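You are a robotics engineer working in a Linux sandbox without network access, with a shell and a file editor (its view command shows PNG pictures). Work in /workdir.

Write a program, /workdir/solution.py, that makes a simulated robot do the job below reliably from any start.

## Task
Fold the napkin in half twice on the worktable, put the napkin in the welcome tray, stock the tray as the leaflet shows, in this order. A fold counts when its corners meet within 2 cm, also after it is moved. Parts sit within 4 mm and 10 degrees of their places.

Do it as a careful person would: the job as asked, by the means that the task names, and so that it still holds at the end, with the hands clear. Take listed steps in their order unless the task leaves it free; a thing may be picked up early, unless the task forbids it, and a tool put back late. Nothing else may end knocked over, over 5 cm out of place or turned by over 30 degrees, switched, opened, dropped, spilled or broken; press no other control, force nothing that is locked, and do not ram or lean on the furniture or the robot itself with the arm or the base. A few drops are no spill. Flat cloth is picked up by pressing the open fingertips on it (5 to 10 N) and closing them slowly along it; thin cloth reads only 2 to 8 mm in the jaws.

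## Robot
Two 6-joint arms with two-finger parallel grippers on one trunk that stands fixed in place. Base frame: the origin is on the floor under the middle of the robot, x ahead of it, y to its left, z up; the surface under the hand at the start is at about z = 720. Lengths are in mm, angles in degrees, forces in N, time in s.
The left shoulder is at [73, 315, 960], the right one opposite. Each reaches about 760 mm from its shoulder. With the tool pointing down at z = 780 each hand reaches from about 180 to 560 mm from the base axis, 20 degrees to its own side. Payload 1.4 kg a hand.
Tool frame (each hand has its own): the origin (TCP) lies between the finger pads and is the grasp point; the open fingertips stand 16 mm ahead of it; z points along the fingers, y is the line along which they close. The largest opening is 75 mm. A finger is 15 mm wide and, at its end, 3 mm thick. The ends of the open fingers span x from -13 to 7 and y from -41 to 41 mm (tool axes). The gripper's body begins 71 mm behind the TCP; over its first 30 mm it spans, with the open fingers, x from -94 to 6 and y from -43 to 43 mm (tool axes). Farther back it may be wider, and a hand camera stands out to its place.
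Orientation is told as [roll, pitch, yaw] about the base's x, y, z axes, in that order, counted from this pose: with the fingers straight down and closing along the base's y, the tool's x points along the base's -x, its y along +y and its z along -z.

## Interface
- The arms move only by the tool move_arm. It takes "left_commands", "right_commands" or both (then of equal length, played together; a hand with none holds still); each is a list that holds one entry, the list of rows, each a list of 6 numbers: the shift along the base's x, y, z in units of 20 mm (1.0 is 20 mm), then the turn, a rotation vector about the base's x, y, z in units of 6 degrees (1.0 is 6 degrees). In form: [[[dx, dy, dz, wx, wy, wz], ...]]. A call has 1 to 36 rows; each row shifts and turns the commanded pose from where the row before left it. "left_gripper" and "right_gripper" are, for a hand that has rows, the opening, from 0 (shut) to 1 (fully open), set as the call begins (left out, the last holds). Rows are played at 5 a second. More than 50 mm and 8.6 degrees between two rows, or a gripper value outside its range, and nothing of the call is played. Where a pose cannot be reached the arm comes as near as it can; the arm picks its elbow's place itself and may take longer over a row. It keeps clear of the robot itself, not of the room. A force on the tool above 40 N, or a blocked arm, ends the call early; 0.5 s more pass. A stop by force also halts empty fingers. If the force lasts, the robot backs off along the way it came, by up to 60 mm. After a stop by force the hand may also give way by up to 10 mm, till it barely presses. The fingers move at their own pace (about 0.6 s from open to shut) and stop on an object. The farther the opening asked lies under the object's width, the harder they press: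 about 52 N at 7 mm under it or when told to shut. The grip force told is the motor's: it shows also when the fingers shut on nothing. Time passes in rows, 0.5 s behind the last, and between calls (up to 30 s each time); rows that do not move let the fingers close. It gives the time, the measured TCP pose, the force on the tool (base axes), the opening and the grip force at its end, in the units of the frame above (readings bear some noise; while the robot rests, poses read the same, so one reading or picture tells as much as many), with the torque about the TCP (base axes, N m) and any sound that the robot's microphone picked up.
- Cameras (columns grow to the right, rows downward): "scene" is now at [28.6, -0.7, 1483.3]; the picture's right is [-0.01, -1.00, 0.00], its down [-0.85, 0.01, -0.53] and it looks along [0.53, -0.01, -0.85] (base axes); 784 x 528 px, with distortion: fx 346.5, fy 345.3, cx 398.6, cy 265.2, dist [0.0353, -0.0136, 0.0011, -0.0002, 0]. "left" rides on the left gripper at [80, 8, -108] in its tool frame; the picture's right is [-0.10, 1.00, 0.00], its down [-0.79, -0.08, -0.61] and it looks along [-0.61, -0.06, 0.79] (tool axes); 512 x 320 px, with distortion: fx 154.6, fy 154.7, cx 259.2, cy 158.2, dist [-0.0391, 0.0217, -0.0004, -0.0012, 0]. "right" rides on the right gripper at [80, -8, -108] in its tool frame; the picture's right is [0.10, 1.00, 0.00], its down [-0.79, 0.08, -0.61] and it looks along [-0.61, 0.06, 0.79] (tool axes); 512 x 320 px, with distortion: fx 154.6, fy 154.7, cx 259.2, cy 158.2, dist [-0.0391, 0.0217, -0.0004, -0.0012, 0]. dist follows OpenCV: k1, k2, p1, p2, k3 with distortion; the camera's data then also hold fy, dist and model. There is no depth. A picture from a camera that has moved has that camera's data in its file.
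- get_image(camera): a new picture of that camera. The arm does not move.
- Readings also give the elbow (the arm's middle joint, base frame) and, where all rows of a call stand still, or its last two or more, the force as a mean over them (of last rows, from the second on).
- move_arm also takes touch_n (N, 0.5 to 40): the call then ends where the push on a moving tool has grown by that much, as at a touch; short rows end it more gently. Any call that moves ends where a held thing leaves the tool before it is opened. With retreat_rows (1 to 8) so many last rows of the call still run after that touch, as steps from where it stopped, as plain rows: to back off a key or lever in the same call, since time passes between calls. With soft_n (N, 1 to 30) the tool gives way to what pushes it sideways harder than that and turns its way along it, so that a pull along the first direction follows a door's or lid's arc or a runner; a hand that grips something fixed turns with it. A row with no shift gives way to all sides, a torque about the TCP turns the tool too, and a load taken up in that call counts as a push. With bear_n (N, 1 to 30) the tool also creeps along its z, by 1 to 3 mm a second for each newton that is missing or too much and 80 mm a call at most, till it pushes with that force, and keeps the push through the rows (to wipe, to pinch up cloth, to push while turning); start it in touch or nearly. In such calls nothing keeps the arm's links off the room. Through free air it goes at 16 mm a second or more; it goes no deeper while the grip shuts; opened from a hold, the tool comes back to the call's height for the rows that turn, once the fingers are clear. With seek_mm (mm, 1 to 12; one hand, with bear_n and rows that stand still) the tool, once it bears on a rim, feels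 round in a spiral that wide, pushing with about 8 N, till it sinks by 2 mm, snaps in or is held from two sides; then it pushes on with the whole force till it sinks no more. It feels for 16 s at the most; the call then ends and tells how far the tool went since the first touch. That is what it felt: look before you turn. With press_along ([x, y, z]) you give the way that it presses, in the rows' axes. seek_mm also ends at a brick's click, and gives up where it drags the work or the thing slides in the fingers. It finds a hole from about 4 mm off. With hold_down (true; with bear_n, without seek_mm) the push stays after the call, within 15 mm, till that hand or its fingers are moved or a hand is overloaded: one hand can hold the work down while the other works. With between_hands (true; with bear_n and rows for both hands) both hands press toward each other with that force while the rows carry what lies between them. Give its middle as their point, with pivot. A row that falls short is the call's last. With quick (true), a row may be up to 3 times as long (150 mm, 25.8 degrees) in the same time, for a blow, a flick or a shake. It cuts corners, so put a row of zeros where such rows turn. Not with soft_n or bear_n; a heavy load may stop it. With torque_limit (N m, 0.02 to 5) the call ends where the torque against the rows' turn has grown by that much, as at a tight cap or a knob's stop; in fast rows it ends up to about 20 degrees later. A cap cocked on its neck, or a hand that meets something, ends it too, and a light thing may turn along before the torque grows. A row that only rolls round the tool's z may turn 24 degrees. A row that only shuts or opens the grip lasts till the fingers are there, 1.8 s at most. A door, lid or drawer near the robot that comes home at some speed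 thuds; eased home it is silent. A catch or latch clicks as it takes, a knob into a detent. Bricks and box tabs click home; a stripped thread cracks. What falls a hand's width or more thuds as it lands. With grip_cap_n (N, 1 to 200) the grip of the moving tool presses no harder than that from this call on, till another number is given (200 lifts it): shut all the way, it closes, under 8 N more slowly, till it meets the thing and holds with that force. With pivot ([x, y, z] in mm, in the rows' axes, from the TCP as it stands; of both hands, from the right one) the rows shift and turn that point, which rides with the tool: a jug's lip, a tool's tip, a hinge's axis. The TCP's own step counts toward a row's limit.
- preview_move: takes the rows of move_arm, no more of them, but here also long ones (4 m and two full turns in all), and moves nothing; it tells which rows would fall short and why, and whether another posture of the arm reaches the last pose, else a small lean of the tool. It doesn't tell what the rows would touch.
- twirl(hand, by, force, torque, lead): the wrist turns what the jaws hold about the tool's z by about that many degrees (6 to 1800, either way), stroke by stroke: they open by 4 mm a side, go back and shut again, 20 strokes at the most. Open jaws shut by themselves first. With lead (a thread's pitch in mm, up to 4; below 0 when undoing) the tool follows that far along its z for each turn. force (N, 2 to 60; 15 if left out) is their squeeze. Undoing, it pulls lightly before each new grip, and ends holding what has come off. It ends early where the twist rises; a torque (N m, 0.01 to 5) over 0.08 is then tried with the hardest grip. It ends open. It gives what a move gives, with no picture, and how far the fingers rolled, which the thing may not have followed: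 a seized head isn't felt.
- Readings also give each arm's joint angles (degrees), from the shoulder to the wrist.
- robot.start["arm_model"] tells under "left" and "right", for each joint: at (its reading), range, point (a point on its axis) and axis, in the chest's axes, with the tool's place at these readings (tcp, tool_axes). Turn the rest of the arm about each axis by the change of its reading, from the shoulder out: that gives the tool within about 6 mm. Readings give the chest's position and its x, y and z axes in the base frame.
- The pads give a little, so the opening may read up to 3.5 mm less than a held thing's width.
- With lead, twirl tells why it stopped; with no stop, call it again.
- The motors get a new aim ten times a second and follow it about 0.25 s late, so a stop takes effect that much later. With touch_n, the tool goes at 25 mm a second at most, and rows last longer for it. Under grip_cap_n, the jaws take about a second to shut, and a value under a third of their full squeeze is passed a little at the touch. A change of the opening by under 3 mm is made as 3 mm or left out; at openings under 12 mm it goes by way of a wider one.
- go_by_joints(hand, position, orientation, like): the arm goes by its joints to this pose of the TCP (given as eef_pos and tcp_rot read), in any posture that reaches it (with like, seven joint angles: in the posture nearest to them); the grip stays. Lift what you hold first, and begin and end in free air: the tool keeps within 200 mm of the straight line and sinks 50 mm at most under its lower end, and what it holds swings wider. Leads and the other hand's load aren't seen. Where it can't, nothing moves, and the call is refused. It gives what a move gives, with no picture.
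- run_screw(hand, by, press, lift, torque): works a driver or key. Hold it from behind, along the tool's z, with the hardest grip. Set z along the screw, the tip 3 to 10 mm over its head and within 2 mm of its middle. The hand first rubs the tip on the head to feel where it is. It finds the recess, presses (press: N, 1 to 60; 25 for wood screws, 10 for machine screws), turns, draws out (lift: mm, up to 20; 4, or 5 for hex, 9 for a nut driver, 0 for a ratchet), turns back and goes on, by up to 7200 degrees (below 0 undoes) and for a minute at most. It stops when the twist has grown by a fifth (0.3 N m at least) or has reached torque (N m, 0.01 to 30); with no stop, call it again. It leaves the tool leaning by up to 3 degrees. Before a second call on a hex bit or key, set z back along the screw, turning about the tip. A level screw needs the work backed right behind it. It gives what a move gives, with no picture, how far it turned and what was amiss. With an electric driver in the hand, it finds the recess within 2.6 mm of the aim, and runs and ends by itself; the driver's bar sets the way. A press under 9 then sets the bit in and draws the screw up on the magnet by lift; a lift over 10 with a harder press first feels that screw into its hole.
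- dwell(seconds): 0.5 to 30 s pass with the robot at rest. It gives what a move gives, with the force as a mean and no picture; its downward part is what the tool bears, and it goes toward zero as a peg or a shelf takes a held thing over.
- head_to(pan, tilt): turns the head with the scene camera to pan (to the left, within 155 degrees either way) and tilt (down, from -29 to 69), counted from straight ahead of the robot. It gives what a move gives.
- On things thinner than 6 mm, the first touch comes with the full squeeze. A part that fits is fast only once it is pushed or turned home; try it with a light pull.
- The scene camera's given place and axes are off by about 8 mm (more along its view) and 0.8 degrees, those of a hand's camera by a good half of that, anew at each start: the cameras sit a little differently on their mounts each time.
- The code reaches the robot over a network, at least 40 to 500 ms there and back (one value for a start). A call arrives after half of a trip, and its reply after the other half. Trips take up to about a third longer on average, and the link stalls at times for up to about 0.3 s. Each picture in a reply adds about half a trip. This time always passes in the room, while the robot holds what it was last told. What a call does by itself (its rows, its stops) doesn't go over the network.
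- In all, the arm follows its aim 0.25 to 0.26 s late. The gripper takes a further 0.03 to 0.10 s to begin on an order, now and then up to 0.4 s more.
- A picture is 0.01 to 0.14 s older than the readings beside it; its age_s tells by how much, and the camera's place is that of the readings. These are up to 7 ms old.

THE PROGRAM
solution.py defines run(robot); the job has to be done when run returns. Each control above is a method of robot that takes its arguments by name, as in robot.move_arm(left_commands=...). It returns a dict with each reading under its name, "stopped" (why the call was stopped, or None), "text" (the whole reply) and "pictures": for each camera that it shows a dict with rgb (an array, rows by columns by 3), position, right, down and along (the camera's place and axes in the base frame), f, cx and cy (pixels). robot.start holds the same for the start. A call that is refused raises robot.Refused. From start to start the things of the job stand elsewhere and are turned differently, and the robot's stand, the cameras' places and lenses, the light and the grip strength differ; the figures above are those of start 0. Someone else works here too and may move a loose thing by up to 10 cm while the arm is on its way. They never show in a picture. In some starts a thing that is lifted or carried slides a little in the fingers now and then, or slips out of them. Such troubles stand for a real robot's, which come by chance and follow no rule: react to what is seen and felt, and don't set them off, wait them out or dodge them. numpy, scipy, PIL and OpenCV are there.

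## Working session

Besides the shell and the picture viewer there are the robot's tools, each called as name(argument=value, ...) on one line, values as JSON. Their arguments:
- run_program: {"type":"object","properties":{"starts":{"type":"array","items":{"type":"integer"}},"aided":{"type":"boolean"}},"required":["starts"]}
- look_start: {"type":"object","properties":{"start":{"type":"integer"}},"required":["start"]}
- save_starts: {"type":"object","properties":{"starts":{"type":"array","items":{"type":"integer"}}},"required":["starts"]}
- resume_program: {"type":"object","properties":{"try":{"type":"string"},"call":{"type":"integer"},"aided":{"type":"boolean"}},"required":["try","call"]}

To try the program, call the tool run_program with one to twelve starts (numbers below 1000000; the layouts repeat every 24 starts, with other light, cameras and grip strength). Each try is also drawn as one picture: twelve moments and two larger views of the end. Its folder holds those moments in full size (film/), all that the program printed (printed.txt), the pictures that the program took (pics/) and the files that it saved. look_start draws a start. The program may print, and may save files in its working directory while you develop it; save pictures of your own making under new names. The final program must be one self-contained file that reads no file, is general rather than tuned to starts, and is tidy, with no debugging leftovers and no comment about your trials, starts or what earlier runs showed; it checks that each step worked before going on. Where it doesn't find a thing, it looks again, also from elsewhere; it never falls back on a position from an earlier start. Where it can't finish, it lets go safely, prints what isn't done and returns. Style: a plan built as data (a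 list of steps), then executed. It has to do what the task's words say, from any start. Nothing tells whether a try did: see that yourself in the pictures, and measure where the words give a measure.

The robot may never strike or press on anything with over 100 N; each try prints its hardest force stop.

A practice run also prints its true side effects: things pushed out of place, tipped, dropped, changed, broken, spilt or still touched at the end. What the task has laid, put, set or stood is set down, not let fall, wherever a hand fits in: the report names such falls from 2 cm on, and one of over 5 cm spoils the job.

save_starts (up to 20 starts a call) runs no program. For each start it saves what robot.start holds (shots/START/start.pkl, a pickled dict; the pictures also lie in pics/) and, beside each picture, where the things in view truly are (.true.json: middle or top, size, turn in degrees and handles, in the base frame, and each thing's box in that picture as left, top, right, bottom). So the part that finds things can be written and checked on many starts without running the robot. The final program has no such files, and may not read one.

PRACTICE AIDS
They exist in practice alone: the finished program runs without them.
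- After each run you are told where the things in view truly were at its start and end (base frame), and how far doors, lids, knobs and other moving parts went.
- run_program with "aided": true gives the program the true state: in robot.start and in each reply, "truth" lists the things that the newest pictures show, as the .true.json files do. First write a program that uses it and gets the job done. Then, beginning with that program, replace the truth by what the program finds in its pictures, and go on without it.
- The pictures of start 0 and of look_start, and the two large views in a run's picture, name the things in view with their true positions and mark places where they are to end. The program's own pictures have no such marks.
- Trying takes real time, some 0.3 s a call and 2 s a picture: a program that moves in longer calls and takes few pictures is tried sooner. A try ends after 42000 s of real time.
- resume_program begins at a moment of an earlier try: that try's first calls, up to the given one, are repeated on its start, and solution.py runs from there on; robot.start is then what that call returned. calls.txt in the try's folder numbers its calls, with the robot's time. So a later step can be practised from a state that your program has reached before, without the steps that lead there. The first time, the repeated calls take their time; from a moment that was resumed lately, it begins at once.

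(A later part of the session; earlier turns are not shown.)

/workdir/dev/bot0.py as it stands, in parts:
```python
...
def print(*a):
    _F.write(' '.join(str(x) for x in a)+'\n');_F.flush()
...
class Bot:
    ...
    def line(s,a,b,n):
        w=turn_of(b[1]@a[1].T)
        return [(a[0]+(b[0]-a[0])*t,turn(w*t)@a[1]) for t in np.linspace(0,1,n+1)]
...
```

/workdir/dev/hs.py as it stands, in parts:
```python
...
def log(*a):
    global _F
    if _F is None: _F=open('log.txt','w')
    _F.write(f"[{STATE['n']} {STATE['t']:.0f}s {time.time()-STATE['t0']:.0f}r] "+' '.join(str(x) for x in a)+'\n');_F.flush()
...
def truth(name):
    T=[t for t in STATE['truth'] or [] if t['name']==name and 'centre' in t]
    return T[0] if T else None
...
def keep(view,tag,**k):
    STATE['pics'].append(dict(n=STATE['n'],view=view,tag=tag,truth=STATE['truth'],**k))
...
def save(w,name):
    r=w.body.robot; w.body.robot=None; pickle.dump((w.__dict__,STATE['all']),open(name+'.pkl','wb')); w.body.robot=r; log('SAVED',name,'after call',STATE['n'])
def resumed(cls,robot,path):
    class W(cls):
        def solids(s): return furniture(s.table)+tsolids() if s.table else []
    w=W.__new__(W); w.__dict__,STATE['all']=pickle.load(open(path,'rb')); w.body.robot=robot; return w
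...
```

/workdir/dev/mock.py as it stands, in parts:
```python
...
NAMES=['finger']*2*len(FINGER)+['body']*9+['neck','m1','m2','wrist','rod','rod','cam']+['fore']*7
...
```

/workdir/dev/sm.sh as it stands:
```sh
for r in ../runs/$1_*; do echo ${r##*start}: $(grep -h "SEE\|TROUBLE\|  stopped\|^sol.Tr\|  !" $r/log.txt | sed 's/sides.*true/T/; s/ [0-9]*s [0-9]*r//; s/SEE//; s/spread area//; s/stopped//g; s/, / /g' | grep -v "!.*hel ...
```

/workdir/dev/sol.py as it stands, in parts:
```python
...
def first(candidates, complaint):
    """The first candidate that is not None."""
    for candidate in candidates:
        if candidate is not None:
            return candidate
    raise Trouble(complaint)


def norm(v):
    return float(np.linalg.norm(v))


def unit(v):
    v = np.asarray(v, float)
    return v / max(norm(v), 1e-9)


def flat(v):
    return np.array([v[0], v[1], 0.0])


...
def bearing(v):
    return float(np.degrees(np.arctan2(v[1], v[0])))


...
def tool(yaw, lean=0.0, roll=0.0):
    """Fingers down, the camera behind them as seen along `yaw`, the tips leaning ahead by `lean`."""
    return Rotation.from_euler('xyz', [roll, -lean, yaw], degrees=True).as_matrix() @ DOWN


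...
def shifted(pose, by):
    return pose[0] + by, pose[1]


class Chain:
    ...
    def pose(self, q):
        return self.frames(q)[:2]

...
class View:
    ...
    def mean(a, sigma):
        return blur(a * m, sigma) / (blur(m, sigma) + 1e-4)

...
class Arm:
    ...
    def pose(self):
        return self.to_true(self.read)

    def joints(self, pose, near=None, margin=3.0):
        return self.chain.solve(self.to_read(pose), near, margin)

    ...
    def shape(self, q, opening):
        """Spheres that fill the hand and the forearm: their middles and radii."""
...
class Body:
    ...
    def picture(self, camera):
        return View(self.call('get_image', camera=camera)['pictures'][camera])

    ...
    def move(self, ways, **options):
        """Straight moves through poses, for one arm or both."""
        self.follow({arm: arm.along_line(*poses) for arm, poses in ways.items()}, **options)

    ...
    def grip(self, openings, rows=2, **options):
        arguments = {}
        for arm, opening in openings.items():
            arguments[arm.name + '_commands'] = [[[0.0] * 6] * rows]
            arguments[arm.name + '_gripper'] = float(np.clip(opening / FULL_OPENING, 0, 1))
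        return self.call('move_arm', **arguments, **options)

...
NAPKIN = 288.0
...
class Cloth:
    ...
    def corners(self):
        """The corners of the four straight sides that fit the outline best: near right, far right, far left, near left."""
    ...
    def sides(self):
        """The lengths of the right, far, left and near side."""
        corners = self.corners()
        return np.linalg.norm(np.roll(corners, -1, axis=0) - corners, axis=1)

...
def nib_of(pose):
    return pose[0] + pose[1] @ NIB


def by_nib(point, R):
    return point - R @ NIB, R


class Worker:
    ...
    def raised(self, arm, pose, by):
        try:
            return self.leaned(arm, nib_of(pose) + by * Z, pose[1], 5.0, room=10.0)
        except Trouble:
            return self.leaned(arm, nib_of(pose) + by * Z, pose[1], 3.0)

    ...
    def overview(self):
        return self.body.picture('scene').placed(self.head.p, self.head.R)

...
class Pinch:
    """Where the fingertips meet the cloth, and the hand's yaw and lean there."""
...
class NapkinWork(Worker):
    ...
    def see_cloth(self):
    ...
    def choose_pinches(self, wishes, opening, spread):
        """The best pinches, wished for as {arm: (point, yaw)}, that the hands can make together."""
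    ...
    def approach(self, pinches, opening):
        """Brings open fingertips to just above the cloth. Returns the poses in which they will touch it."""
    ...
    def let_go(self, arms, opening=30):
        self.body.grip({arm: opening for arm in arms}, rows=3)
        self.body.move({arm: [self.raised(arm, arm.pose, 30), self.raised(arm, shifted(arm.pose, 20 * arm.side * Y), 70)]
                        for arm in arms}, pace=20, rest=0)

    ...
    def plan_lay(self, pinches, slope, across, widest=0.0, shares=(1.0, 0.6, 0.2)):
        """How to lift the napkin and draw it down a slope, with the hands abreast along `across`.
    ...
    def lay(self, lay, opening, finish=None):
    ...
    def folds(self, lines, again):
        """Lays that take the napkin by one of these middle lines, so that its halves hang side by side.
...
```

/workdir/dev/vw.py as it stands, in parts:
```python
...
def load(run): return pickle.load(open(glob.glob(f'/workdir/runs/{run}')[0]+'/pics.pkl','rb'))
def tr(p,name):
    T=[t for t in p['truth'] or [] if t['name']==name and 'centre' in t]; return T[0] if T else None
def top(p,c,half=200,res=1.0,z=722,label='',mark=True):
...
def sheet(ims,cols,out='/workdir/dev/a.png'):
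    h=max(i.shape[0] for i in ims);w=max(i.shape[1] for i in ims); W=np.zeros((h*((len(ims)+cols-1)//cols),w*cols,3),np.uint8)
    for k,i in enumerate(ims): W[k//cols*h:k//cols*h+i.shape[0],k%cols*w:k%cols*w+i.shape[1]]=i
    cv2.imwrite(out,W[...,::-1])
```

resume_program(try="018_start77", call=106, aided=true)

```text
start 77: the program ran to its end; ended at 279 s after 3 calls; force stops 0; side effects: none; picture: runs/024_start77/film.png
truly, at the start (base frame, mm): napkin middle [457.0, 40.0, 742.0], its own corners [[462.0, 38.0, 720.0], [503.0, -40.0, 725.0], [401.0, 6.0, 721.0], [464.0, 132.0, 721.0]], 20% lying open; worktable top [660.0, -5.0, 720.0], turned -90.0 degrees; welcome tray top [485.0, -279.0, 726.0], turned 180.0 degrees; welcome tray middle [485.0, -342.0, 734.0], turned 180.0 degrees; schnapps flask middle [541.0, 495.0, 740.0], turned 1.0 degrees; cranberry jam jar middle [592.0, 264.0, 753.0], turned -176.0 degrees; apricot jam jar middle [258.0, 251.0, 739.0], turned 107.0 degrees; little honey jar middle [644.0, 383.0, 740.0], turned -89.0 degrees; pewter cup middle [487.0, 371.0, 751.0], turned -88.0 degrees; pewter cup middle [398.0, 463.0, 736.0], turned -8.0 degrees; souvenir cow bell middle [415.0, 288.0, 757.0], turned -88.0 degrees; wooden heart middle [311.0, 468.0, 730.0], turned 8.0 degrees; pantry board middle [454.0, 329.0, 724.0], turned -88.0 degrees
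truly, at the end (base frame, mm): napkin middle [441.0, 35.0, 722.0], its own corners [[310.0, -121.0, 721.0], [289.0, 169.0, 721.0], [564.0, 168.0, 749.0], [595.0, -95.0, 724.0]], 95% lying open; worktable top [660.0, -5.0, 720.0], turned -90.0 degrees; welcome tray top [485.0, -279.0, 726.0], turned 180.0 degrees; welcome tray middle [485.0, -342.0, 734.0], turned 180.0 degrees; schnapps flask middle [541.0, 495.0, 740.0], turned 1.0 degrees; cranberry jam jar middle [592.0, 264.0, 753.0], turned -176.0 degrees; apricot jam jar middle [258.0, 251.0, 739.0], turned 107.0 degrees; little honey jar middle [644.0, 383.0, 740.0], turned -89.0 degrees; pewter cup middle [487.0, 371.0, 751.0], turned -88.0 degrees; pewter cup middle [398.0, 463.0, 736.0], turned -8.0 degrees; souvenir cow bell middle [415.0, 288.0, 757.0], turned -88.0 degrees; wooden heart middle [311.0, 468.0, 730.0], turned 8.0 degrees; welcome tray leaflet middle [763.0, -66.0, 853.0], turned -92.0 degrees; pantry board middle [454.0, 329.0, 724.0], turned -88.0 degrees
EXC 963, in travel
    self.body.follow({arm: tracks[arm]}, pace=40, grips=grips and {arm: grips[arm]})
    ~~~~~~~~~~~~~~~~^^^^^^^^^^^^^^^^^^^^^^^^^^^^^^^^^^^^^^^^^^^^^^^^^^^^^^^^^^^^^^^^
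  File "/workdir/dev/sol.py", line 656, in follow
    raise Trouble(why)
sol.Trouble: a hand fell short of its way
```

resume_program(try="018_start108", call=113, aided=true)

```text
start 108: the program ran to its end; ended at 379 s after 36 calls; force stops 0; side effects: none; picture: runs/025_start108/film.png
truly, at the start (base frame, mm): napkin middle [507.0, 90.0, 742.0], its own corners [[512.0, 88.0, 720.0], [553.0, 10.0, 725.0], [451.0, 56.0, 721.0], [514.0, 182.0, 721.0]], 20% lying open; worktable top [710.0, 45.0, 720.0], turned -90.0 degrees; welcome tray top [476.0, -158.0, 726.0], turned -173.0 degrees; welcome tray middle [484.0, -220.0, 734.0], turned -173.0 degrees; schnapps flask middle [739.0, 458.0, 740.0], turned -86.0 degrees; cranberry jam jar middle [662.0, 263.0, 740.0], turned 9.0 degrees; apricot jam jar middle [397.0, 311.0, 753.0], turned 63.0 degrees; little honey jar middle [552.0, 342.0, 753.0], turned -86.0 degrees; pewter cup middle [659.0, 370.0, 751.0], turned 114.0 degrees; pewter cup middle [460.0, 437.0, 751.0], turned -21.0 degrees; souvenir cow bell middle [478.0, 337.0, 757.0], turned -86.0 degrees; wooden heart middle [587.0, 460.0, 759.0], turned -92.0 degrees; pantry board middle [515.0, 380.0, 724.0], turned -86.0 degrees
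truly, at the end (base frame, mm): napkin middle [499.0, 44.0, 726.0], its own corners [[656.0, 58.0, 721.0], [641.0, 90.0, 721.0], [378.0, 138.0, 721.0], [381.0, 123.0, 721.0]], 47% lying open; worktable top [710.0, 45.0, 720.0], turned -90.0 degrees; welcome tray top [476.0, -158.0, 726.0], turned -173.0 degrees; welcome tray middle [484.0, -220.0, 734.0], turned -173.0 degrees; schnapps flask middle [739.0, 458.0, 740.0], turned -86.0 degrees; cranberry jam jar middle [662.0, 263.0, 740.0], turned 9.0 degrees; apricot jam jar middle [397.0, 311.0, 753.0], turned 63.0 degrees; little honey jar middle [552.0, 342.0, 753.0], turned -86.0 degrees; pewter cup middle [659.0, 370.0, 751.0], turned 114.0 degrees; pewter cup middle [460.0, 437.0, 751.0], turned -21.0 degrees; souvenir cow bell middle [478.0, 337.0, 757.0], turned -86.0 degrees; wooden heart middle [587.0, 460.0, 759.0], turned -92.0 degrees; pantry board middle [515.0, 380.0, 724.0], turned -86.0 degrees; welcome tray leaflet middle [877.0, 30.0, 853.0], turned -109.0 degrees
EXC  self.pinch(poses)
    ~~~~~~~~~~^^^^^^^
  File "/workdir/dev/sol.py", line 1111, in pinch
    self.check_held(poses)
    ~~~~~~~~~~~~~~~^^^^^^^
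  File "/workdir/dev/sol.py", line 1115, in check_held
    raise Trouble('the napkin is not in the fingers')
sol.Trouble: the napkin is not in the fingers
```

```bash
cd /workdir/dev; grep -hv "NAP\|^  File\|^    " ../runs/023_*/log.txt | sed 's/innov.*resid/res/; s/mount.*//; s/ [0-9]*s [0-9]*r//' | cut -c1-190; grep -h "!" ../runs/024_*/log.txt; grep -h "PLAN\|SEE\|grip\|hang\|down" ../runs/025_*/log.txt | sed 's/ [0-9]*s [0-9]*r//'| cut -c1-200; cat > t24.py <<'E'
from vw import *
ims=[]
for r in sys.argv[1:]:
    P=[p for p in load(r+'_*') if p['tag'] in('scene','hang','down')]
    c=np.array([t for t in P[0]['truth'] if t['name']=='worktable'][0]['top'][:2])+[-220,45]; row=[]
    for p in P[:8]:
        res=1.9;H=230; im=top(p,c,H,res,label=r+' '+str(p['n'])+p['tag'])
        px=lambda k:(int((c[1]+H-k[1])/res),int((c[0]+H-k[0])/res))
        for g in p.get('poses') or []:
            n=nib_of(g); cv2.line(im,px(n+22*g[1][:,1]),px(n-22*g[1][:,1]),(0,160,0),2)
        row.append(im)
    ims+=row+[row[0]*0]*(7-len(row))
sheet(ims,7)
E
python t24.py 023 025
```

```text
[0] /workdir/runs/023_start136
[1] SEE flat area 0.94 sides [280. 270. 278. 289.] true 0.94 [282, 281, 269, 292, 401, 394]
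[1] PLAN [(array([415., 131., 720.]), 88, 0), (array([ 406., -115.,  720.]), 88, 5)]
[3]   look left fit 0.81 res [-0. -0.  0.] at [412.8 132.  806.8] [87.4 -0.4 -0.2] 
[4]   look right fit 0.88 res [-0.  0. -0.] at [ 402.5 -107.9  800.3] [86.9  5.   0.2] 
[7]    pressed l open 43.8 nib [414.8 131.2 718. ] r open 44.0 nib [ 405.5 -113.3  720.3]
[8]   grip left 1.8 60.2N nib [419.4 128.  717.7] [87.9 -1.5 -1.1] F [-3.9  0.8  9.9] right 1.8 59.5N nib [ 409.4 -111.5  720.3] [87.1  4.8 -0.5] F [-4.9 -3.3 10.4]
[11]    hang l open 1.8 nib [490.4 118.5 900. ] r open 1.8 nib [260.6  -2.6 895.1]
[14]    down l open 1.8 nib [543.7  -5.1 730.6] r open 1.8 nib [ 317.5 -124.6  727.7]
[16]   grip left 29.8 0.1N nib [548.4  -6.4 730.9] [ 29.4  10.5 -18.2] F [-1.2  1.3  0.5] right 29.8 0.0N nib [ 317.8 -125.4  726.3] [27.2 14.7  1.5] F [-0.9  0.2  1.6]
[20] SEE fold1 area 0.51 sides [147. 291. 144. 290.] true 0.51 [30, 12, 291, 287, 290, 289]
[20] SAVED half after call 20
[20] PLAN [(array([384.,  38., 720.]), -64, 30), (array([433., -62., 720.]), -64, -30)]
[22]   look left fit 0.70 res [-0.1 -0.   0. ] at [370.8  44.7 802.6] [-64.5  28.3   0.6] 
[23]   look right fit 0.74 res [ 0. -0. -0.] at [433.3 -77.2 787.8] [-63.9 -31.1  -0.3] 
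[28]    pressed l open 43.8 nib [394.6  25.9 718.1] r open 44.0 nib [436.3 -57.  722.6]
[29]   grip left 1.8 60.1N nib [399.1  22.4 717.8] [-65.4  34.3   1. ] F [-3.9  2.   7.9] right 1.8 60.3N nib [437.2 -54.5 722.5] [-63.8 -32.5   1.1] F [-4.8 -1.4  8.9]
[32]    hang l open 1.8 nib [295.9  14.1 896.3] r open 1.8 nib [340.7 -84.6 897.1]
[35]    down l open 1.8 nib [379.1  78.6 728.9] r open 1.8 nib [425.2 -15.2 731.5]
[37]   grip left 29.8 0.1N nib [379.2  79.7 727.8] [-67.6  37.7   5.9] F [-2.4  1.4  1.6] right 29.8 0.0N nib [430.4 -14.6 731.6] [-58.2 -31.4  11.7] F [-4.9 -1.1  3. ]
[41] SEE fold2 area 0.35 sides [134. 225. 194. 181.] true 0.35 [187, 116, 73, 19, 130, 178]
[41] SAVED quarter after call 41
[3 278s 18r]    ! right hand out of reach, approached as far as the arm can: row 21 (row 21: the arm would meet the other arm; short by 4.0 mm and 0.0 degrees)
[1] SEE flat area 0.93 sides [318. 231. 217. 330.] true 0.88 [281, 284, 253, 283, 398, 380]
[1] PLAN [(array([630., 108., 720.]), -1, 35), (array([395., 115., 720.]), -1, 40)]
[9]   grip left 2.4 11.5N nib [647.1 106.2 716.3] [-0.5 38.8 -1.5] F [-5.5  2.1  5.2] right 2.0 49.8N nib [410.9 128.1 721. ] [-4.2 43.7  3.5] F [-3.2 -5.7  7.3]
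[13]    hang l open 2.4 nib [633.5 153.4 888.4] r open 2.0 nib [383.3 155.9 896.9]
[16]    down l open 2.4 nib [620.    2.1 734.3] r open 2.0 nib [377.2  12.  733.5]
[18]   grip left 30.4 0.2N nib [620.1   2.7 735. ] [-0.1 40.2 -3.2] F [ 0.1 -0.5 -1. ] right 30.0 0.0N nib [376.5  12.1 731.6] [-2.5 40.6  1.3] F [-1.2  1.5  2.3]
[22] SEE fold1 area 0.49 sides [295. 141. 290. 140.] true 0.49 [36, 19, 285, 291, 309, 267]
[22] PLAN [(array([491., 115., 720.]), 97, -30), (array([504.,  10., 720.]), 97, 30)]
[33]   grip left 0.0 38.5N nib [502.1 103.9 723.7] [ 95.  -34.9  -1.7] F [-2.6  1.   7.1] right 6.4 5.0N nib [506.8  19.8 720.7] [96.8 32.1 -0.9] F [-3.7 -3.5 10.9]
[35]   grip left 30.0 0.1N nib [485.  116.5 741.1] [ 97.6 -29.1   2. ] F [0.2 0.4 0.2] right 29.6 0.1N nib [497.5   0.7 737.7] [95.7 28.1  1.8] F [-1.7  0.4 -1.2]
```

View /workdir/dev/a.png

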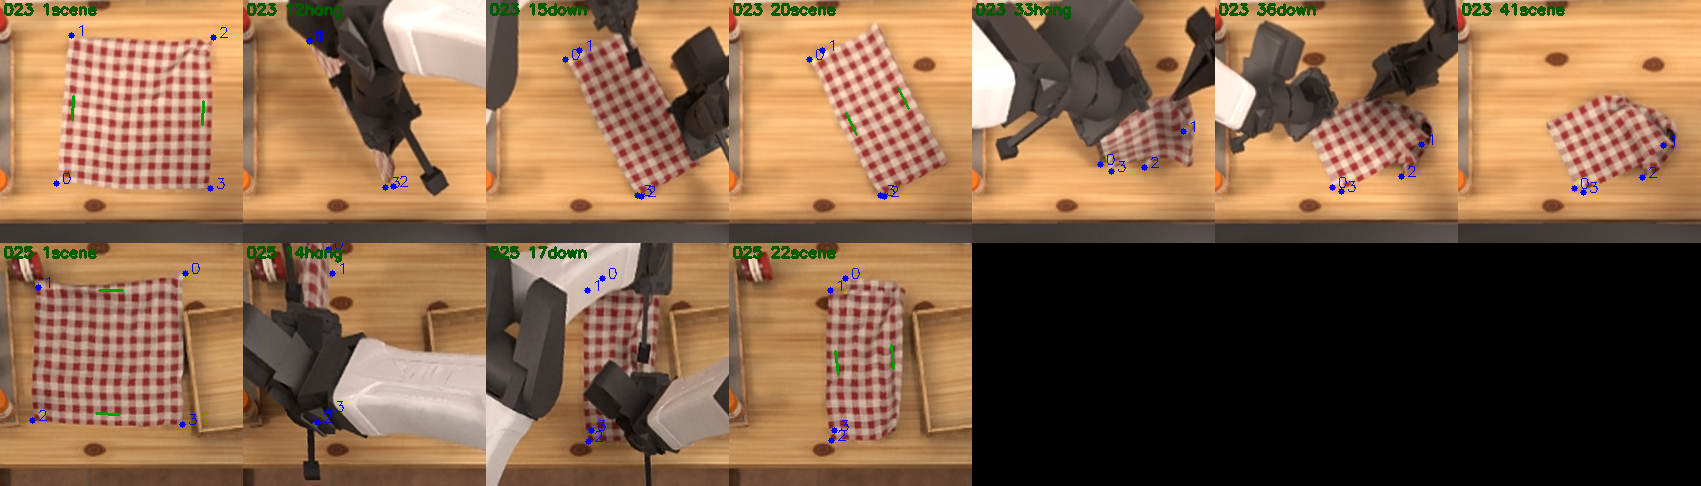

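```bash
cd /workdir/runs; for r in 01[2-8]_*; do echo $r $(grep -h "hang\|SEE fold" $r/log.txt | sed 's/.*SEE \(fold.\).*true/\1/; s/nib \[[^]]*\]//g; s/.*hang//; s/ open //g; s/  */ /g' | tr '\n' '|'); done | cut -c1-260; cat ../dev/foldx.py
```

```text
012_start1 _and_lay(poses,place)|_and_lay|
012_start18 _and_lay(poses,place)|_and_lay|
012_start2
012_start21
012_start22 _and_lay(poses,place)|_and_lay|
012_start5
013_start21 _and_lay(poses,place,op)|_and_lay|
013_start29 _and_lay(poses,place,op)|_and_lay|
013_start45 l2.2 corner- r1.1 corner- span 254| l1.1 corner- r1.1 corner- span 262| l1.8 corner- r1.1 corner- span 252| l1.5 corner- r1.5 corner- span 274| l2.4 corner- r1.8 corner- span 233| l1.5 corner- r1.5 corner- span 272|
013_start49 _and_lay(poses,place,op)|_and_lay|
013_start5 _and_lay(poses,place,op)|_and_lay|
013_start69
013_start93 l2.0 corner- r1.6 corner- span 249| l1.6 corner- r2.0 corner- span 259| l2.0 corner- r2.0 corner- span 247| l1.6 corner- r1.6 corner- span 270| l1.6 corner- r2.3 corner- span 241|
013_start94 _and_lay(poses,place,op)|_and_lay|
014_start0
014_start112
014_start140
014_start26
014_start45
014_start55
014_start8
014_start86
015_start0
016_start0 l1.6 r2.6 | l2.0 r2.2 | l2.4 r2.6 | l2.4 r6.4 | l2.8 r2.2 | l2.4 r2.0 |
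016_start112 l1.4 r1.9 | l2.2 r1.6 | l2.7 r2.2 | l3.5 r1.6 | l2.7 r2.4 | l1.9 r2.2 | l1.6 r2.4 |
016_start140 l1.9 r2.3 | l2.2 r1.8 | l2.9 r2.5 | l3.1 r1.9 | l30.0 r2.5 | l3.5 r3.7 |
016_start26 l1.6 r2.9 | l1.8 r1.8 |
016_start55 l1.8 r2.2 | l1.9 r1.9 | l2.9 r1.9 | l3.8 r2.2 | l2.6 r1.9 | l1.8 r1.9 |
016_start69 l1.5 r75.0 | l2.5 r8.3 | l2.9 r2.0 |
016_start8 l1.9 r2.6 | l3.1 r1.9 | l2.2 r2.4 | l1.9 r1.2 | l2.4 r2.6 | l1.9 r2.4 | l2.6 r2.4 |
016_start86 l1.1 r2.2 | l1.9 r1.9 | l2.2 r1.4 | l1.6 r2.4 | l1.6 r2.4 | l2.2 r1.9 |
017_start0 l1.6 r75.0 | l2.8 r1.8 | l1.8 r8.0 | l1.8 r1.8 | l2.0 r2.8 | l2.0 r1.8 | l2.8 r3.2 |
017_start108 l1.6 r75.2 | l3.2 r1.6 | l3.6 r2.0 | l3.2 r2.4 | l4.4 r29.6 |
017_start136 l1.2 r1.5 | l1.8 r2.0 | l1.8 r2.8 |
017_start165 l1.5 r74.9 | l2.3 r3.4 | l2.7 r1.9 | l2.7 r2.3 | l1.9 r2.3 |
017_start185 l1.7 r1.7 | l2.1 r1.9 | l2.3 r1.7 | l2.3 r2.3 | l1.9 r2.1 |fold1 0.53 [286, 289, 31, 14, 289, 288]| l29.8 r2.5 |fold2 0.28 [37, 61, 40, 64, 36, 27]|
017_start26 l1.8 r1.3 | l1.8 r1.8 | l2.1 r1.6 | l2.1 r2.1 | l2.1 r2.9 | l2.3 r2.3 | l2.1 r2.3 |
017_start51 l1.9 r75.0 | l1.6 r2.0 | l1.2 r2.2 | l2.1 r3.5 | l1.8 r2.2 | l2.3 r2.1 |
017_start77 l1.7 r2.1 | l2.2 r2.1 | l1.5 r2.1 | l1.5 r2.0 | l2.7 r3.2 | l2.2 r2.1 | l2.7 r2.1 |
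018_start0 l3.2 r2.4 | l2.8 r2.0 | l2.6 r2.8 | l3.0 r3.4 | l2.0 r2.2 | l2.0 r1.4 |
018_start108 l1.6 r1.2 | l2.0 r1.6 | l2.4 r2.4 | l2.8 r3.2 | l1.6 r1.6 |
018_start136 l1.2 r1.8 | l1.8 r2.2 |
018_start165 l1.5 r1.5 | l2.3 r2.7 | l1.9 r2.3 |fold1 0.5 [284, 264, 28, 17, 266, 283]| l1.9 r2.3 |fold2 0.31 [185, 35, 178, 59, 35, 202]|
018_start185 l1.7 r2.1 | l1.9 r2.1 |
018_start26 l1.8 r1.8 | l3.9 r1.8 | l2.9 r2.1 | l2.6 r2.1 | l1.8 r2.6 | l3.1 r1.8 |
018_start51 l1.5 r1.5 |
018_start77 l2.0 r2.0 | l1.4 r2.0 | l1.3 r1.7 |
from hs import *
class FW(NapkinWork):
    OPEN=40; UNPINCH=True; INSET=19
    def fold_plans(s,C,sides):
        """C corners ccw from near right; side i runs C[i]->C[i+1]"""
        found=[]
        for i in sides:
            a,b=C[i],C[(i+1)%4]; u=unit(b-a); way=np.cross(Z,u)
            ends=[(a,unit(way+u)),(b,unit(way-u))]
            for order in (ends,ends[::-1]):
                if abs(u[1])>.7 and order[0][0][1]<order[1][0][1]: continue
                p=s.choose_pinches({arm:(c+s.INSET*d,bearing(d)) for arm,(c,d) in zip(s.arms,order)},s.OPEN,30)
                if p: found.append((sum(x.cost for x in p.values())+.4*max(45-s.gap({k:x.pose for k,x in p.items()},s.OPEN),0),p,way,[c for c,d in order],norm(b-a)))
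        for _,p,way,cs,width in sorted(found,key=lambda f:f[0]):
            mid=np.mean([x.point for x in p.values()],axis=0)
            for shift in (30,60,0):
                end=mid+shift*way; start=end-110*way
                if start[0]<max(s.table.low[0]-45,185): start=start+way*(max(s.table.low[0]-45,185)-start[0])/max(way[0],.5)
                turn_=end+170*way+130*Z
                lay=s.plan_lay(p,[start+(HANGING+30)*Z,start+(HANGING+15)*Z,turn_],None,(NAPKIN-12) if width>200 else NAPKIN/2-12)
                if lay: yield lay,way,cs
    def bottom(s,way):
        s.overview(); STATE['pics'][-1]['tag']='mid'
        return s.true_bottom()
    def fold(s,C,sides):
        lay,way,cs=first(s.fold_plans(C,sides),'no fold plan')
        s.before(cs)
        offs={arm:lay.pinches[arm].point-c for arm,c in zip(s.arms,cs)}
        def finish(lay,span):
            def aim():
                B=s.bottom(way); B=B if (B[0]-B[1])@lay.across>0 else B[::-1]
                R=turn(np.radians(wrap(bearing(B[0]-B[1])-bearing(lay.across)))*Z)
                T={arm:b+R@offs[arm] for arm,b in zip(s.arms,B)}; mid=(T[s.left]+T[s.right])/2; d=T[s.left]-T[s.right]
                log('  aim',B,'span',span,norm(d))
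                return lambda back,up:{arm:(mid+arm.side*unit(d)*min(norm(d),span+4)/2+back*(R@way)+up*Z,R@lay.rise[-1][arm][1]) for arm in s.arms}
            at=aim(); s.carry([at(118,118),at(55,58)],pace=18,loaded=True)
            at=aim(); s.carry([at(20,28),at(0,12)],pace=10,loaded=True)
            goal={arm:s.leaned(arm,*pr,6.) for arm,pr in at(0,10).items()}; s.body.settle(goal,within=1.5,rounds=2); sol.HOOK('over')
            if s.UNPINCH:
                s.body.move({arm:[shifted(g,-16*Z)] for arm,g in goal.items()},pace=8,pressing=True); s.body.grip({a:s.OPEN for a in s.arms},rows=4)
        s.lay(lay,s.OPEN,finish)
    def let_go(s,arms,opening=30): super().let_go(arms,max(opening,min(a.opening for a in arms)))grep: 015_start0/log.txt: No such file or directory
```

```bash
cd /workdir/dev; grep -h "PLAN\|grip\|pressed" ../runs/017_start185/log.txt | tail -4 | cut -c1-150; tail -2 ../runs/019_start136/calls.txt | cut -c1-100; tail -1 ../runs/023_start136/calls.txt | cut -c1-100; tail -1 ../runs/020_start77/calls.txt | cut -c1-100; grep -h SAVED ../runs/02[01]_*/log.txt ../runs/019_*/log.txt
cat >> hs.py <<'E'
def variant():
    L=open('/workdir/dev/variants.txt').read().strip().split('\n'); open('/workdir/dev/variants.txt','w').write('\n'.join(L[1:])); log('VARIANT',L[0]); return eval(L[0])
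def OC(): return np.array(truth('napkin')['own_corners'],float)
def gaps():
    oc=OC(); return [round(norm(oc[i]-oc[j])) for i,j in ((0,1),(2,3),(1,2),(3,0),(0,2),(1,3))]
def hooks(w):
    def hook(tag,pinches=None):
        if tag=='plan':
            STATE['pics'][-1]['poses']=[p.pose for p in pinches.values()]; log('PLAN',[(p.point.round(),round(p.yaw),p.lean) for p in pinches.values()]); return
        log('  ',tag,*[f'{a.name[0]} open {a.opening} nib {nib_of(a.pose)}' for a in w.arms])
        if tag in('hang','over','down'): w.overview(); STATE['pics'][-1]['tag']=tag
        if tag in ('hang','pressed'):
            for a in w.arms:
                if a.opening<74 or nib_of(a.pose)[2]<740: keep(w.body.picture(a.name),'h'+tag)
    sol.HOOK=hook
def see(w,tag):
    c=w.see_cloth(); STATE['pics'][-1]['cloth']=c; log('SEE',tag,'area',round(c.area/NAPKIN**2,2),'sides',c.sides().round(),'true',truth('napkin')['lies_open'],gaps(),OC()[:,2]-720); return c
def ccw():
    oc=OC(); oc[:,2]=720; return oc[np.argsort([bearing(p-oc.mean(0)) for p in oc])]
E
cat > p_f2.py <<'E'
import sys; sys.path.insert(0,'/workdir/dev')
from hs import *
@guarded
def run(robot):
    V=variant(); w=resumed(NapkinWork,robot,f'/workdir/runs/{V["src"]}/half.pkl'); hooks(w); cl=see(w,'half')
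    C=cl.corners(); k=int(cl.sides()[0]>cl.sides()[1]); C=np.roll(C,k,axis=0); ends=[(C[1]+C[2])/2,(C[3]+C[0])/2]
    if V['kind']=='ridge':
        sol.RIDGE_OPENING=V['op']; w.lay(first(w.folds([ends],False),'none'),V['op'])
    else:
        n,f=sorted(ends,key=lambda p:p[0]); u=unit(f-n); way=np.cross(Z,u); i=V['inset']
        p=w.choose_pinches({w.left:(f-i[1]*u,bearing(u)+90),w.right:(n+i[0]*u,bearing(u)+90)},V['op'],10)
        end=(n+f)/2+60*way; start=end-190*way
        w.lay(w.plan_lay(p,[start+175*Z,start+150*Z,end+7*Z],u,norm(f-n)-sum(i)+4,[None]),V['op'])
    see(w,'fold2'); save(w,'quarter')
E
cp p_f2.py ../solution.py
cat > variants.txt <<'E'
dict(src='023_start136',kind='ridge',op=75)
dict(src='019_start136',kind='hem',op=60,inset=(16,16))
E
```

```text
[137 347s 913r] PLAN [(array([417., 100., 720.]), 5, 15)]
[144 363s 928r]    pressed l open 29.8 nib [143.1 554.5 990. ] r open 55.2 nib [419.7 102.4 718. ]
[145 370s 955r]   grip right 2.5 10.5N nib [425.3 106.5 718. ] [ 4.5 17.2  0.7] F [-0.8 -0.8 10.7]
[152 382s 998r]   grip right 29.6 0.1N nib [425.2  29.3 736. ] [4.9 0.4 0.8] F [ 3.3  2.3 -0.5]
77 186.5 s move_arm
78 186.7 s get_image
98 231.2 s get_image
130 313.4 s get_image
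[24 313s 888r] SAVED half after call 24
[22 188s 548r] SAVED half after call 22
[21 186s 537r] SAVED half after call 21
```

```bash
cd /workdir/dev; cat > t25.py <<'E'
from hs import *
from vw import load
w=resumed(NapkinWork,None,'/workdir/runs/019_start136/half.pkl'); cl=[p for p in load('019_*') if 'cloth' in p][-1]['cloth']
C=cl.corners(); k=int(cl.sides()[0]>cl.sides()[1]); C=np.roll(C,k,axis=0); ends=[(C[1]+C[2])/2,(C[3]+C[0])/2]
n,f=sorted(ends,key=lambda p:p[0]); u=unit(f-n); way=np.cross(Z,u); print(n,f)
for a,b in (w.arms,w.arms[::-1]):
  p=w.choose_pinches({a:(f-16*u,bearing(u)+90),b:(n+16*u,bearing(u)+90)},60,10); print(p and [(x.yaw,x.lean) for x in p.values()])
  if p:
    end=(n+f)/2+60*way; start=end-190*way
    print(bool(w.plan_lay(p,[start+175*Z,start+150*Z,end+7*Z],u*a.side,norm(f-n)-28,[None])))
E
python t25.py
```

```text
[277.4  13.1 720. ] [424.5   9.2 720. ]
[(78.48527245561269, -30), (88.48527245561266, 40)]
False
[(98.48527245561266, 30), (-101.51472754438734, -30)]
False
```

```bash
cd /workdir/dev; cat >> t25.py <<'E'
from mock import NAMES
for a,b in (w.arms,w.arms[::-1]):
  for ya,yb,la,lb in [(-90,90,0,0),(-90,90,20,20),(-90,90,30,30),(90,90,0,0),(-90,-90,0,0),(-90,90,-10,-10)]:
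    Y_={w.left:(ya,la),w.right:(yb,lb)}; S=[]
    for arm,p in ((a,f-16*u),(b,n+16*u)):
        q=arm.joints(by_nib(p,tool(*Y_[arm])),margin=2); S.append(q is not None and arm.shape(q,60))
    if all(S):
        G=np.linalg.norm(S[0][0][:,None]-S[1][0][None],axis=-1)-S[0][1][:,None]-S[1][1][None]; i,j=np.unravel_index(G.argmin(),G.shape); print(a.name,'far',ya,yb,la,lb,round(G.min()),NAMES[i],NAMES[j])
    else: print(a.name,ya,yb,'unreach')
E
python t25.py | tail -12
```

```text
left far -90 90 0 0 -38 fore fore
left far -90 90 20 20 12 finger finger
left far -90 90 30 30 13 finger finger
left 90 90 unreach
left -90 -90 unreach
left far -90 90 -10 -10 -71 fore fore
right far -90 90 0 0 -45 fore fore
right far -90 90 20 20 11 finger finger
right far -90 90 30 30 11 finger finger
right 90 90 unreach
right -90 -90 unreach
right -90 90 unreach
```

```bash
cd /workdir/dev; sed -i "s/        n,f=sorted(ends/        sol.ARM_GAP=4; n,f=sorted(ends/; s/^        p=w.choose_pinches.*/        p={w.left:Pinch(f-i[1]*u,bearing(u)-90,20,0),w.right:Pinch(n+i[0]*u,bearing(u)+90,20,0)}/" p_f2.py; cp p_f2.py ../solution.py; cat > t25.py <<'E'
from hs import *
from vw import load
w=resumed(NapkinWork,None,'/workdir/runs/019_start136/half.pkl'); cl=[p for p in load('019_*') if 'cloth' in p][-1]['cloth']
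C=cl.corners(); k=int(cl.sides()[0]>cl.sides()[1]); C=np.roll(C,k,axis=0); ends=[(C[1]+C[2])/2,(C[3]+C[0])/2]
n,f=sorted(ends,key=lambda p:p[0]); u=unit(f-n); way=np.cross(Z,u); sol.ARM_GAP=4
p={w.left:Pinch(f-16*u,bearing(u)-90,20,0),w.right:Pinch(n+16*u,bearing(u)+90,20,0)}
end=(n+f)/2+60*way; start=end-190*way
print(bool(w.plan_lay(p,[start+175*Z,start+150*Z,end+7*Z],u,norm(f-n)-28,[None])))
E
python t25.py
```

```text
True
```

resume_program(try="023_start136", call=77, aided=true)

```text
start 136: the program ran to its end; ended at 236 s after 26 calls; force stops 0; side effects: none; picture: runs/026_start136/film.png
truly, at the start (base frame, mm): napkin middle [407.0, 40.0, 742.0], its own corners [[412.0, 38.0, 720.0], [453.0, -40.0, 725.0], [351.0, 6.0, 721.0], [414.0, 132.0, 721.0]], 20% lying open; worktable top [610.0, -5.0, 720.0], turned -90.0 degrees; welcome tray top [545.0, -390.0, 726.0], turned 104.0 degrees; welcome tray middle [483.0, -405.0, 734.0], turned 104.0 degrees; schnapps flask middle [539.0, 496.0, 740.0], turned 2.0 degrees; cranberry jam jar middle [551.0, 266.0, 753.0], turned 166.0 degrees; apricot jam jar middle [261.0, 265.0, 753.0], turned -21.0 degrees; little honey jar middle [445.0, 290.0, 753.0], turned -90.0 degrees; pewter cup middle [278.0, 411.0, 751.0], turned 143.0 degrees; pewter cup middle [370.0, 370.0, 751.0], turned -90.0 degrees; souvenir cow bell middle [370.0, 290.0, 757.0], turned -90.0 degrees; wooden heart middle [267.0, 329.0, 759.0], turned -140.0 degrees; pantry board middle [410.0, 330.0, 724.0], turned -90.0 degrees
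truly, at the end (base frame, mm): napkin middle [364.0, -3.0, 726.0], its own corners [[270.0, 45.0, 721.0], [293.0, -22.0, 721.0], [276.0, 0.0, 729.0], [273.0, 26.0, 725.0]], 28% lying open; worktable top [610.0, -5.0, 720.0], turned -90.0 degrees; welcome tray top [545.0, -390.0, 726.0], turned 104.0 degrees; welcome tray middle [483.0, -405.0, 734.0], turned 104.0 degrees; schnapps flask middle [539.0, 496.0, 740.0], turned 2.0 degrees; cranberry jam jar middle [551.0, 266.0, 753.0], turned 166.0 degrees; apricot jam jar middle [261.0, 265.0, 753.0], turned -21.0 degrees; little honey jar middle [445.0, 290.0, 753.0], turned -90.0 degrees; pewter cup middle [278.0, 411.0, 751.0], turned 143.0 degrees; pewter cup middle [370.0, 370.0, 751.0], turned -90.0 degrees; souvenir cow bell middle [370.0, 290.0, 757.0], turned -90.0 degrees; wooden heart middle [267.0, 329.0, 759.0], turned -140.0 degrees
```

resume_program(try="019_start136", call=78, aided=true)

```text
start 136: the program ran to its end; ended at 198 s after 5 calls; force stops 0; side effects: none; picture: runs/027_start136/film.png
truly, at the start (base frame, mm): napkin middle [407.0, 40.0, 742.0], its own corners [[412.0, 38.0, 720.0], [453.0, -40.0, 725.0], [351.0, 6.0, 721.0], [414.0, 132.0, 721.0]], 20% lying open; worktable top [610.0, -5.0, 720.0], turned -90.0 degrees; welcome tray top [545.0, -390.0, 726.0], turned 104.0 degrees; welcome tray middle [483.0, -405.0, 734.0], turned 104.0 degrees; schnapps flask middle [539.0, 496.0, 740.0], turned 2.0 degrees; cranberry jam jar middle [551.0, 266.0, 753.0], turned 166.0 degrees; apricot jam jar middle [261.0, 265.0, 753.0], turned -21.0 degrees; little honey jar middle [445.0, 290.0, 753.0], turned -90.0 degrees; pewter cup middle [278.0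, 411.0, 751.0], turned 143.0 degrees; pewter cup middle [370.0, 370.0, 751.0], turned -90.0 degrees; souvenir cow bell middle [370.0, 290.0, 757.0], turned -90.0 degrees; wooden heart middle [267.0, 329.0, 759.0], turned -140.0 degrees; pantry board middle [410.0, 330.0, 724.0], turned -90.0 degrees
truly, at the end (base frame, mm): napkin middle [347.0, 10.0, 723.0], its own corners [[280.0, 158.0, 730.0], [286.0, 154.0, 728.0], [279.0, -136.0, 725.0], [274.0, -132.0, 732.0]], 50% lying open; worktable top [610.0, -5.0, 720.0], turned -90.0 degrees; welcome tray middle [483.0, -405.0, 734.0], turned 104.0 degrees; schnapps flask middle [539.0, 496.0, 740.0], turned 2.0 degrees; apricot jam jar middle [261.0, 265.0, 753.0], turned -21.0 degrees; pewter cup middle [278.0, 411.0, 751.0], turned 143.0 degrees; pewter cup middle [370.0, 370.0, 751.0], turned -90.0 degrees; souvenir cow bell middle [370.0, 290.0, 757.0], turned -90.0 degrees; wooden heart middle [267.0, 329.0, 759.0], turned -140.0 degrees; welcome tray leaflet middle [719.0, 55.0, 853.0], turned -87.0 degrees; pantry board middle [410.0, 330.0, 724.0], turned -90.0 degrees
EXC n move
    self.follow({arm: arm.along_line(*poses) for arm, poses in ways.items()}, **options)
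    ~~~~~~~~~~~^^^^^^^^^^^^^^^^^^^^^^^^^^^^^^^^^^^^^^^^^^^^^^^^^^^^^^^^^^^^^^^^^^^^^^^^^
  File "/workdir/dev/sol.py", line 656, in follow
    raise Trouble(why)
sol.Trouble: a hand fell short of its way
```

```bash
cd /workdir/dev; grep -h "PLAN\|SEE\|grip\|hang\|down\|press\|!" ../runs/02[67]_*/log.txt | sed 's/ [0-9]*s [0-9]*r//'| cut -c1-200; cat > t26.py <<'E'
from vw import *
ims=[]
for r in sys.argv[2:]:
  for p in load(r+'_*'):
    if p['tag'] not in sys.argv[1].split(','): continue
    v=p['view']; t=tr(p,'napkin')
    if v.rgb.shape[0]>400:
        im=top(p,np.array(t['centre']) if t else np.array([400,0]),160,1.0)
    else: im=v.rgb[:,96:416].copy()
    cv2.putText(im,f"{r} {p['n']} {p['tag']}",(3,14),0,.5,(0,90,0),2); ims.append(im)
sheet(ims,5)
E
python t26.py hpressed,hhang,scene,down 026
```

```text
[1] SEE half area 0.51 sides [147. 291. 143. 290.] true 0.51 [30, 12, 291, 287, 290, 289] [12. 17.  4. 12.]
[1] PLAN [(array([384.,  38., 720.]), -64, 30), (array([433., -62., 720.]), -64, -30)]
[9]    pressed l open 75.0 nib [393.1  26.8 718.2] r open 75.0 nib [434.7 -58.5 722.8]
[12]   grip left 2.0 59.9N nib [399.   23.  717.9] [-65.   34.2   0.8] F [-2.1 -0.4  6.8] right 4.0 11.5N nib [435.6 -56.9 722.5] [-63.8 -34.    1.3] F [-3.1 -1.2  7.7]
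[15]    hang l open 2.0 nib [289.4  21.2 891.9] r open 3.8 nib [344.  -85.1 897.5]
[20]    down l open 2.0 nib [376.9  85.3 727.4] r open 3.8 nib [429.4 -18.4 732.8]
[22]   grip left 30.0 0.0N nib [377.4  86.8 725.7] [-64.2  29.1   0.1] F [-1.9  0.2  2.2] right 29.8 0.1N nib [430.2 -18.1 732. ] [-64.2 -30.7   0. ] F [-5.2 -2.7  2.4]
[26] SEE fold2 area 0.28 sides [138. 174. 165. 135.] true 0.28 [71, 26, 29, 20, 46, 52] [1. 1. 9. 5.]
[1] SEE half area 0.51 sides [147. 292. 147. 287.] true 0.5 [7, 9, 290, 290, 294, 286] [10.  8.  5. 12.]
[1] PLAN [(array([409.,  10., 720.]), -91, 20), (array([293.,  13., 720.]), 89, 20)]
[5]    ! left hand out of reach, approached as far as the arm can: row 3 (row 3: the arm would meet the other arm; short by 10.0 mm and 0.0 degrees)
```

View /workdir/dev/a.png

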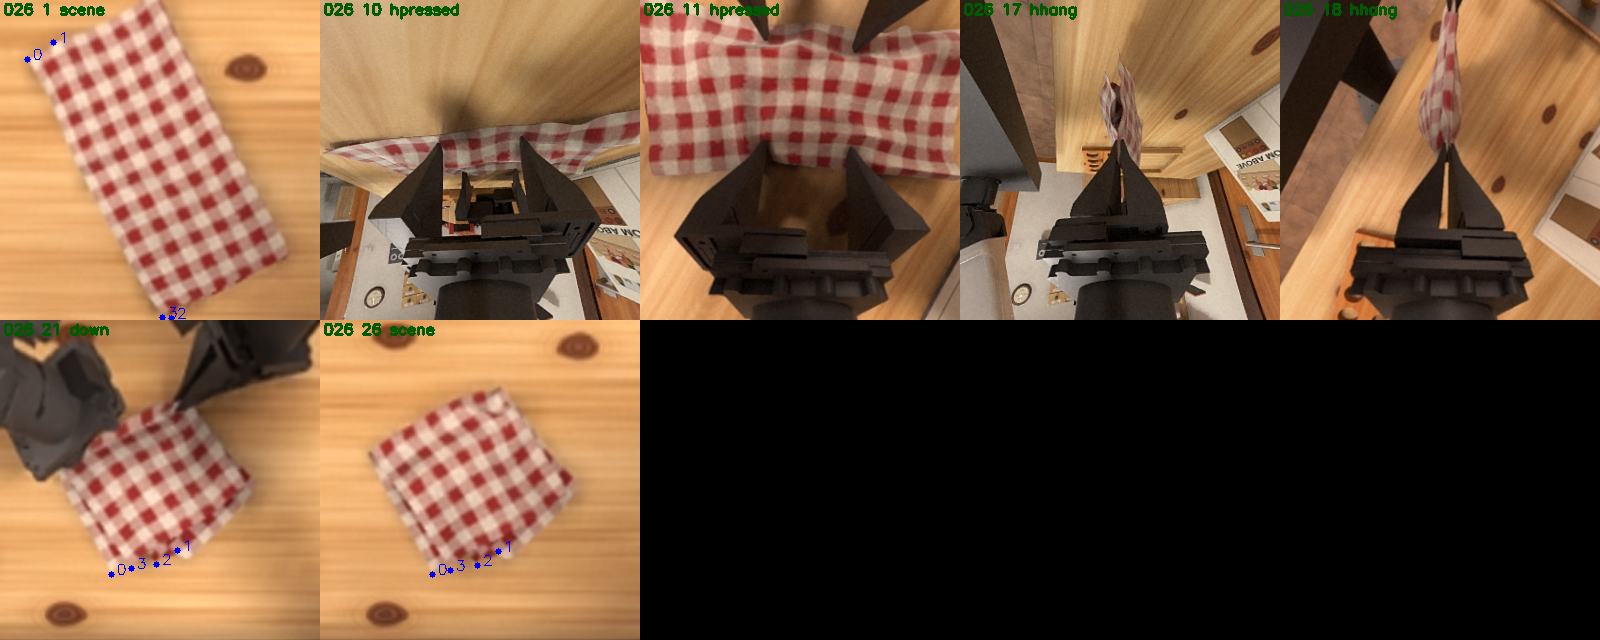

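```bash
cd /workdir/dev
cat > p_sw.py <<'E'
import sys; sys.path.insert(0,'/workdir/dev')
from hs import *
def trial(w,wishes,op,steps=(),tag=''):
    P={a:w.choose_pinches({a:x},op,10)[a] for a,x in wishes.items()}; log('PLAN',tag,[(p.point.round(),round(p.yaw),p.lean) for p in P.values()])
    poses=w.approach(P,op)
    depths={a:np.clip(18*(norm(flat(p[0])-a.chain.base)/430)**1.5,12,24) for a,p in poses.items()}
    w.body.move({a:[shifted(p,-depths[a]*Z)] for a,p in poses.items()},pace=10,pressing=True)
    def pics(t):
        for a in P: keep(w.body.picture(a.name),'h'+t)
    pics('pressed')
    for s in steps: w.body.grip({a:s for a in P},rows=4,grip_cap_n=60); pics('step')
    w.body.grip({a:0 for a in P},rows=8,grip_cap_n=60)
    w.body.move({a:[w.raised(a,p,25),w.raised(a,p,70)] for a,p in poses.items()},pace=15); pics('up'); w.overview()
    for a in P:
        d=(OC()-nib_of(a.pose))@a.pose[1]; log('HELD',a.name,a.opening,[(i,d[i].round().tolist()) for i in np.argsort(np.linalg.norm(d,axis=1))[:2]])
    w.body.move({a:[shifted(p,6*Z)] for a,p in poses.items()},pace=15); w.let_go(P)
@guarded
def run(robot):
    V=variant(); w=resumed(NapkinWork,robot,f'/workdir/runs/{V["src"]}/half.pkl'); see(w,'half')
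    def cs():
        C=ccw(); C=C[np.argsort(C[:,1])]; R,L=C[:2].mean(0),C[2:].mean(0); u=unit(L-R); return L,R,u,np.cross(u,Z)
    L,R,u,f=cs()
    trial(w,{w.left:(L+V['d']*unit(f-u),bearing(f-u)),w.right:(R+V['e'][0]*u+V['e'][1]*f,bearing(f))},V['op'],(45,25),'corners'); see(w,'after')
    L,R,u,f=cs()
    trial(w,{w.right:((L+R)/2+V['m']*f,bearing(u))},V['op'],(45,25),'mid'); see(w,'after')
E
cp p_sw.py ../solution.py
cat > variants.txt <<'E'
dict(src='019_start136',op=75,d=27,e=(20,22),m=20)
E
```

```text
(no output)
```

resume_program(try="019_start136", call=78, aided=true)

```text
start 136: the program ran to its end; ended at 273 s after 47 calls; force stops 0; side effects: none; picture: runs/028_start136/film.png
truly, at the start (base frame, mm): napkin middle [407.0, 40.0, 742.0], its own corners [[412.0, 38.0, 720.0], [453.0, -40.0, 725.0], [351.0, 6.0, 721.0], [414.0, 132.0, 721.0]], 20% lying open; worktable top [610.0, -5.0, 720.0], turned -90.0 degrees; welcome tray top [545.0, -390.0, 726.0], turned 104.0 degrees; welcome tray middle [483.0, -405.0, 734.0], turned 104.0 degrees; schnapps flask middle [539.0, 496.0, 740.0], turned 2.0 degrees; cranberry jam jar middle [551.0, 266.0, 753.0], turned 166.0 degrees; apricot jam jar middle [261.0, 265.0, 753.0], turned -21.0 degrees; little honey jar middle [445.0, 290.0, 753.0], turned -90.0 degrees; pewter cup middle [278.0, 411.0, 751.0], turned 143.0 degrees; pewter cup middle [370.0, 370.0, 751.0], turned -90.0 degrees; souvenir cow bell middle [370.0, 290.0, 757.0], turned -90.0 degrees; wooden heart middle [267.0, 329.0, 759.0], turned -140.0 degrees; pantry board middle [410.0, 330.0, 724.0], turned -90.0 degrees
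truly, at the end (base frame, mm): napkin middle [298.0, -10.0, 728.0], its own corners [[201.0, 104.0, 726.0], [215.0, 98.0, 730.0], [247.0, -119.0, 721.0], [245.0, -127.0, 721.0]], 40% lying open; worktable top [610.0, -5.0, 720.0], turned -90.0 degrees; welcome tray top [545.0, -390.0, 726.0], turned 104.0 degrees; welcome tray middle [483.0, -405.0, 734.0], turned 104.0 degrees; schnapps flask middle [539.0, 496.0, 740.0], turned 2.0 degrees; cranberry jam jar middle [551.0, 266.0, 753.0], turned 166.0 degrees; apricot jam jar middle [261.0, 265.0, 753.0], turned -21.0 degrees; little honey jar middle [445.0, 290.0, 753.0], turned -90.0 degrees; pewter cup middle [278.0, 411.0, 751.0], turned 143.0 degrees; pewter cup middle [370.0, 370.0, 751.0], turned -90.0 degrees; souvenir cow bell middle [370.0, 290.0, 757.0], turned -90.0 degrees; wooden heart middle [267.0, 329.0, 759.0], turned -140.0 degrees
```

```bash
cd /workdir/dev; grep -h "PLAN\|SEE\|HELD\|!" ../runs/028_*/log.txt | sed 's/ [0-9]*s [0-9]*r//'| cut -c1-200; sed -i 's/else: im=v.rgb\[:,96:416\].copy()/else: im=cv2.resize(v.rgb[50:210,176:336],(320,320),interpolation=cv2.INTER_CUBIC)/' t26.py; python t26.py hpressed,hstep,hup,scene 028
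```

```text
[1] SEE half area 0.51 sides [147. 292. 147. 287.] true 0.5 [7, 9, 290, 290, 294, 286] [10.  8.  5. 12.]
[1] PLAN corners [(array([302., 136., 720.]), -46, 0), (array([ 299., -114.,  720.]), -1, 0)]
[21] HELD left 2.0 [(np.int64(1), [-8.0, -3.0, -14.0]), (np.int64(0), [13.0, -3.0, -17.0])]
[21] HELD right 3.0 [(np.int64(2), [15.0, -1.0, -15.0]), (np.int64(3), [21.0, -8.0, -17.0])]
[27] SEE after area 0.44 sides [147. 279. 121. 265.] true 0.44 [21, 8, 258, 269, 264, 264] [ 8. 12.  1.  1.]
[27] PLAN mid [(array([295.,  -5., 720.]), 89, 0)]
[41] HELD right 3.0 [(np.int64(0), [-69.0, 58.0, 43.0]), (np.int64(1), [-77.0, 53.0, 38.0])]
[47] SEE after area 0.39 sides [149. 337. 144. 168.] true 0.4 [16, 8, 220, 235, 228, 227] [ 6. 10.  1.  1.]
```

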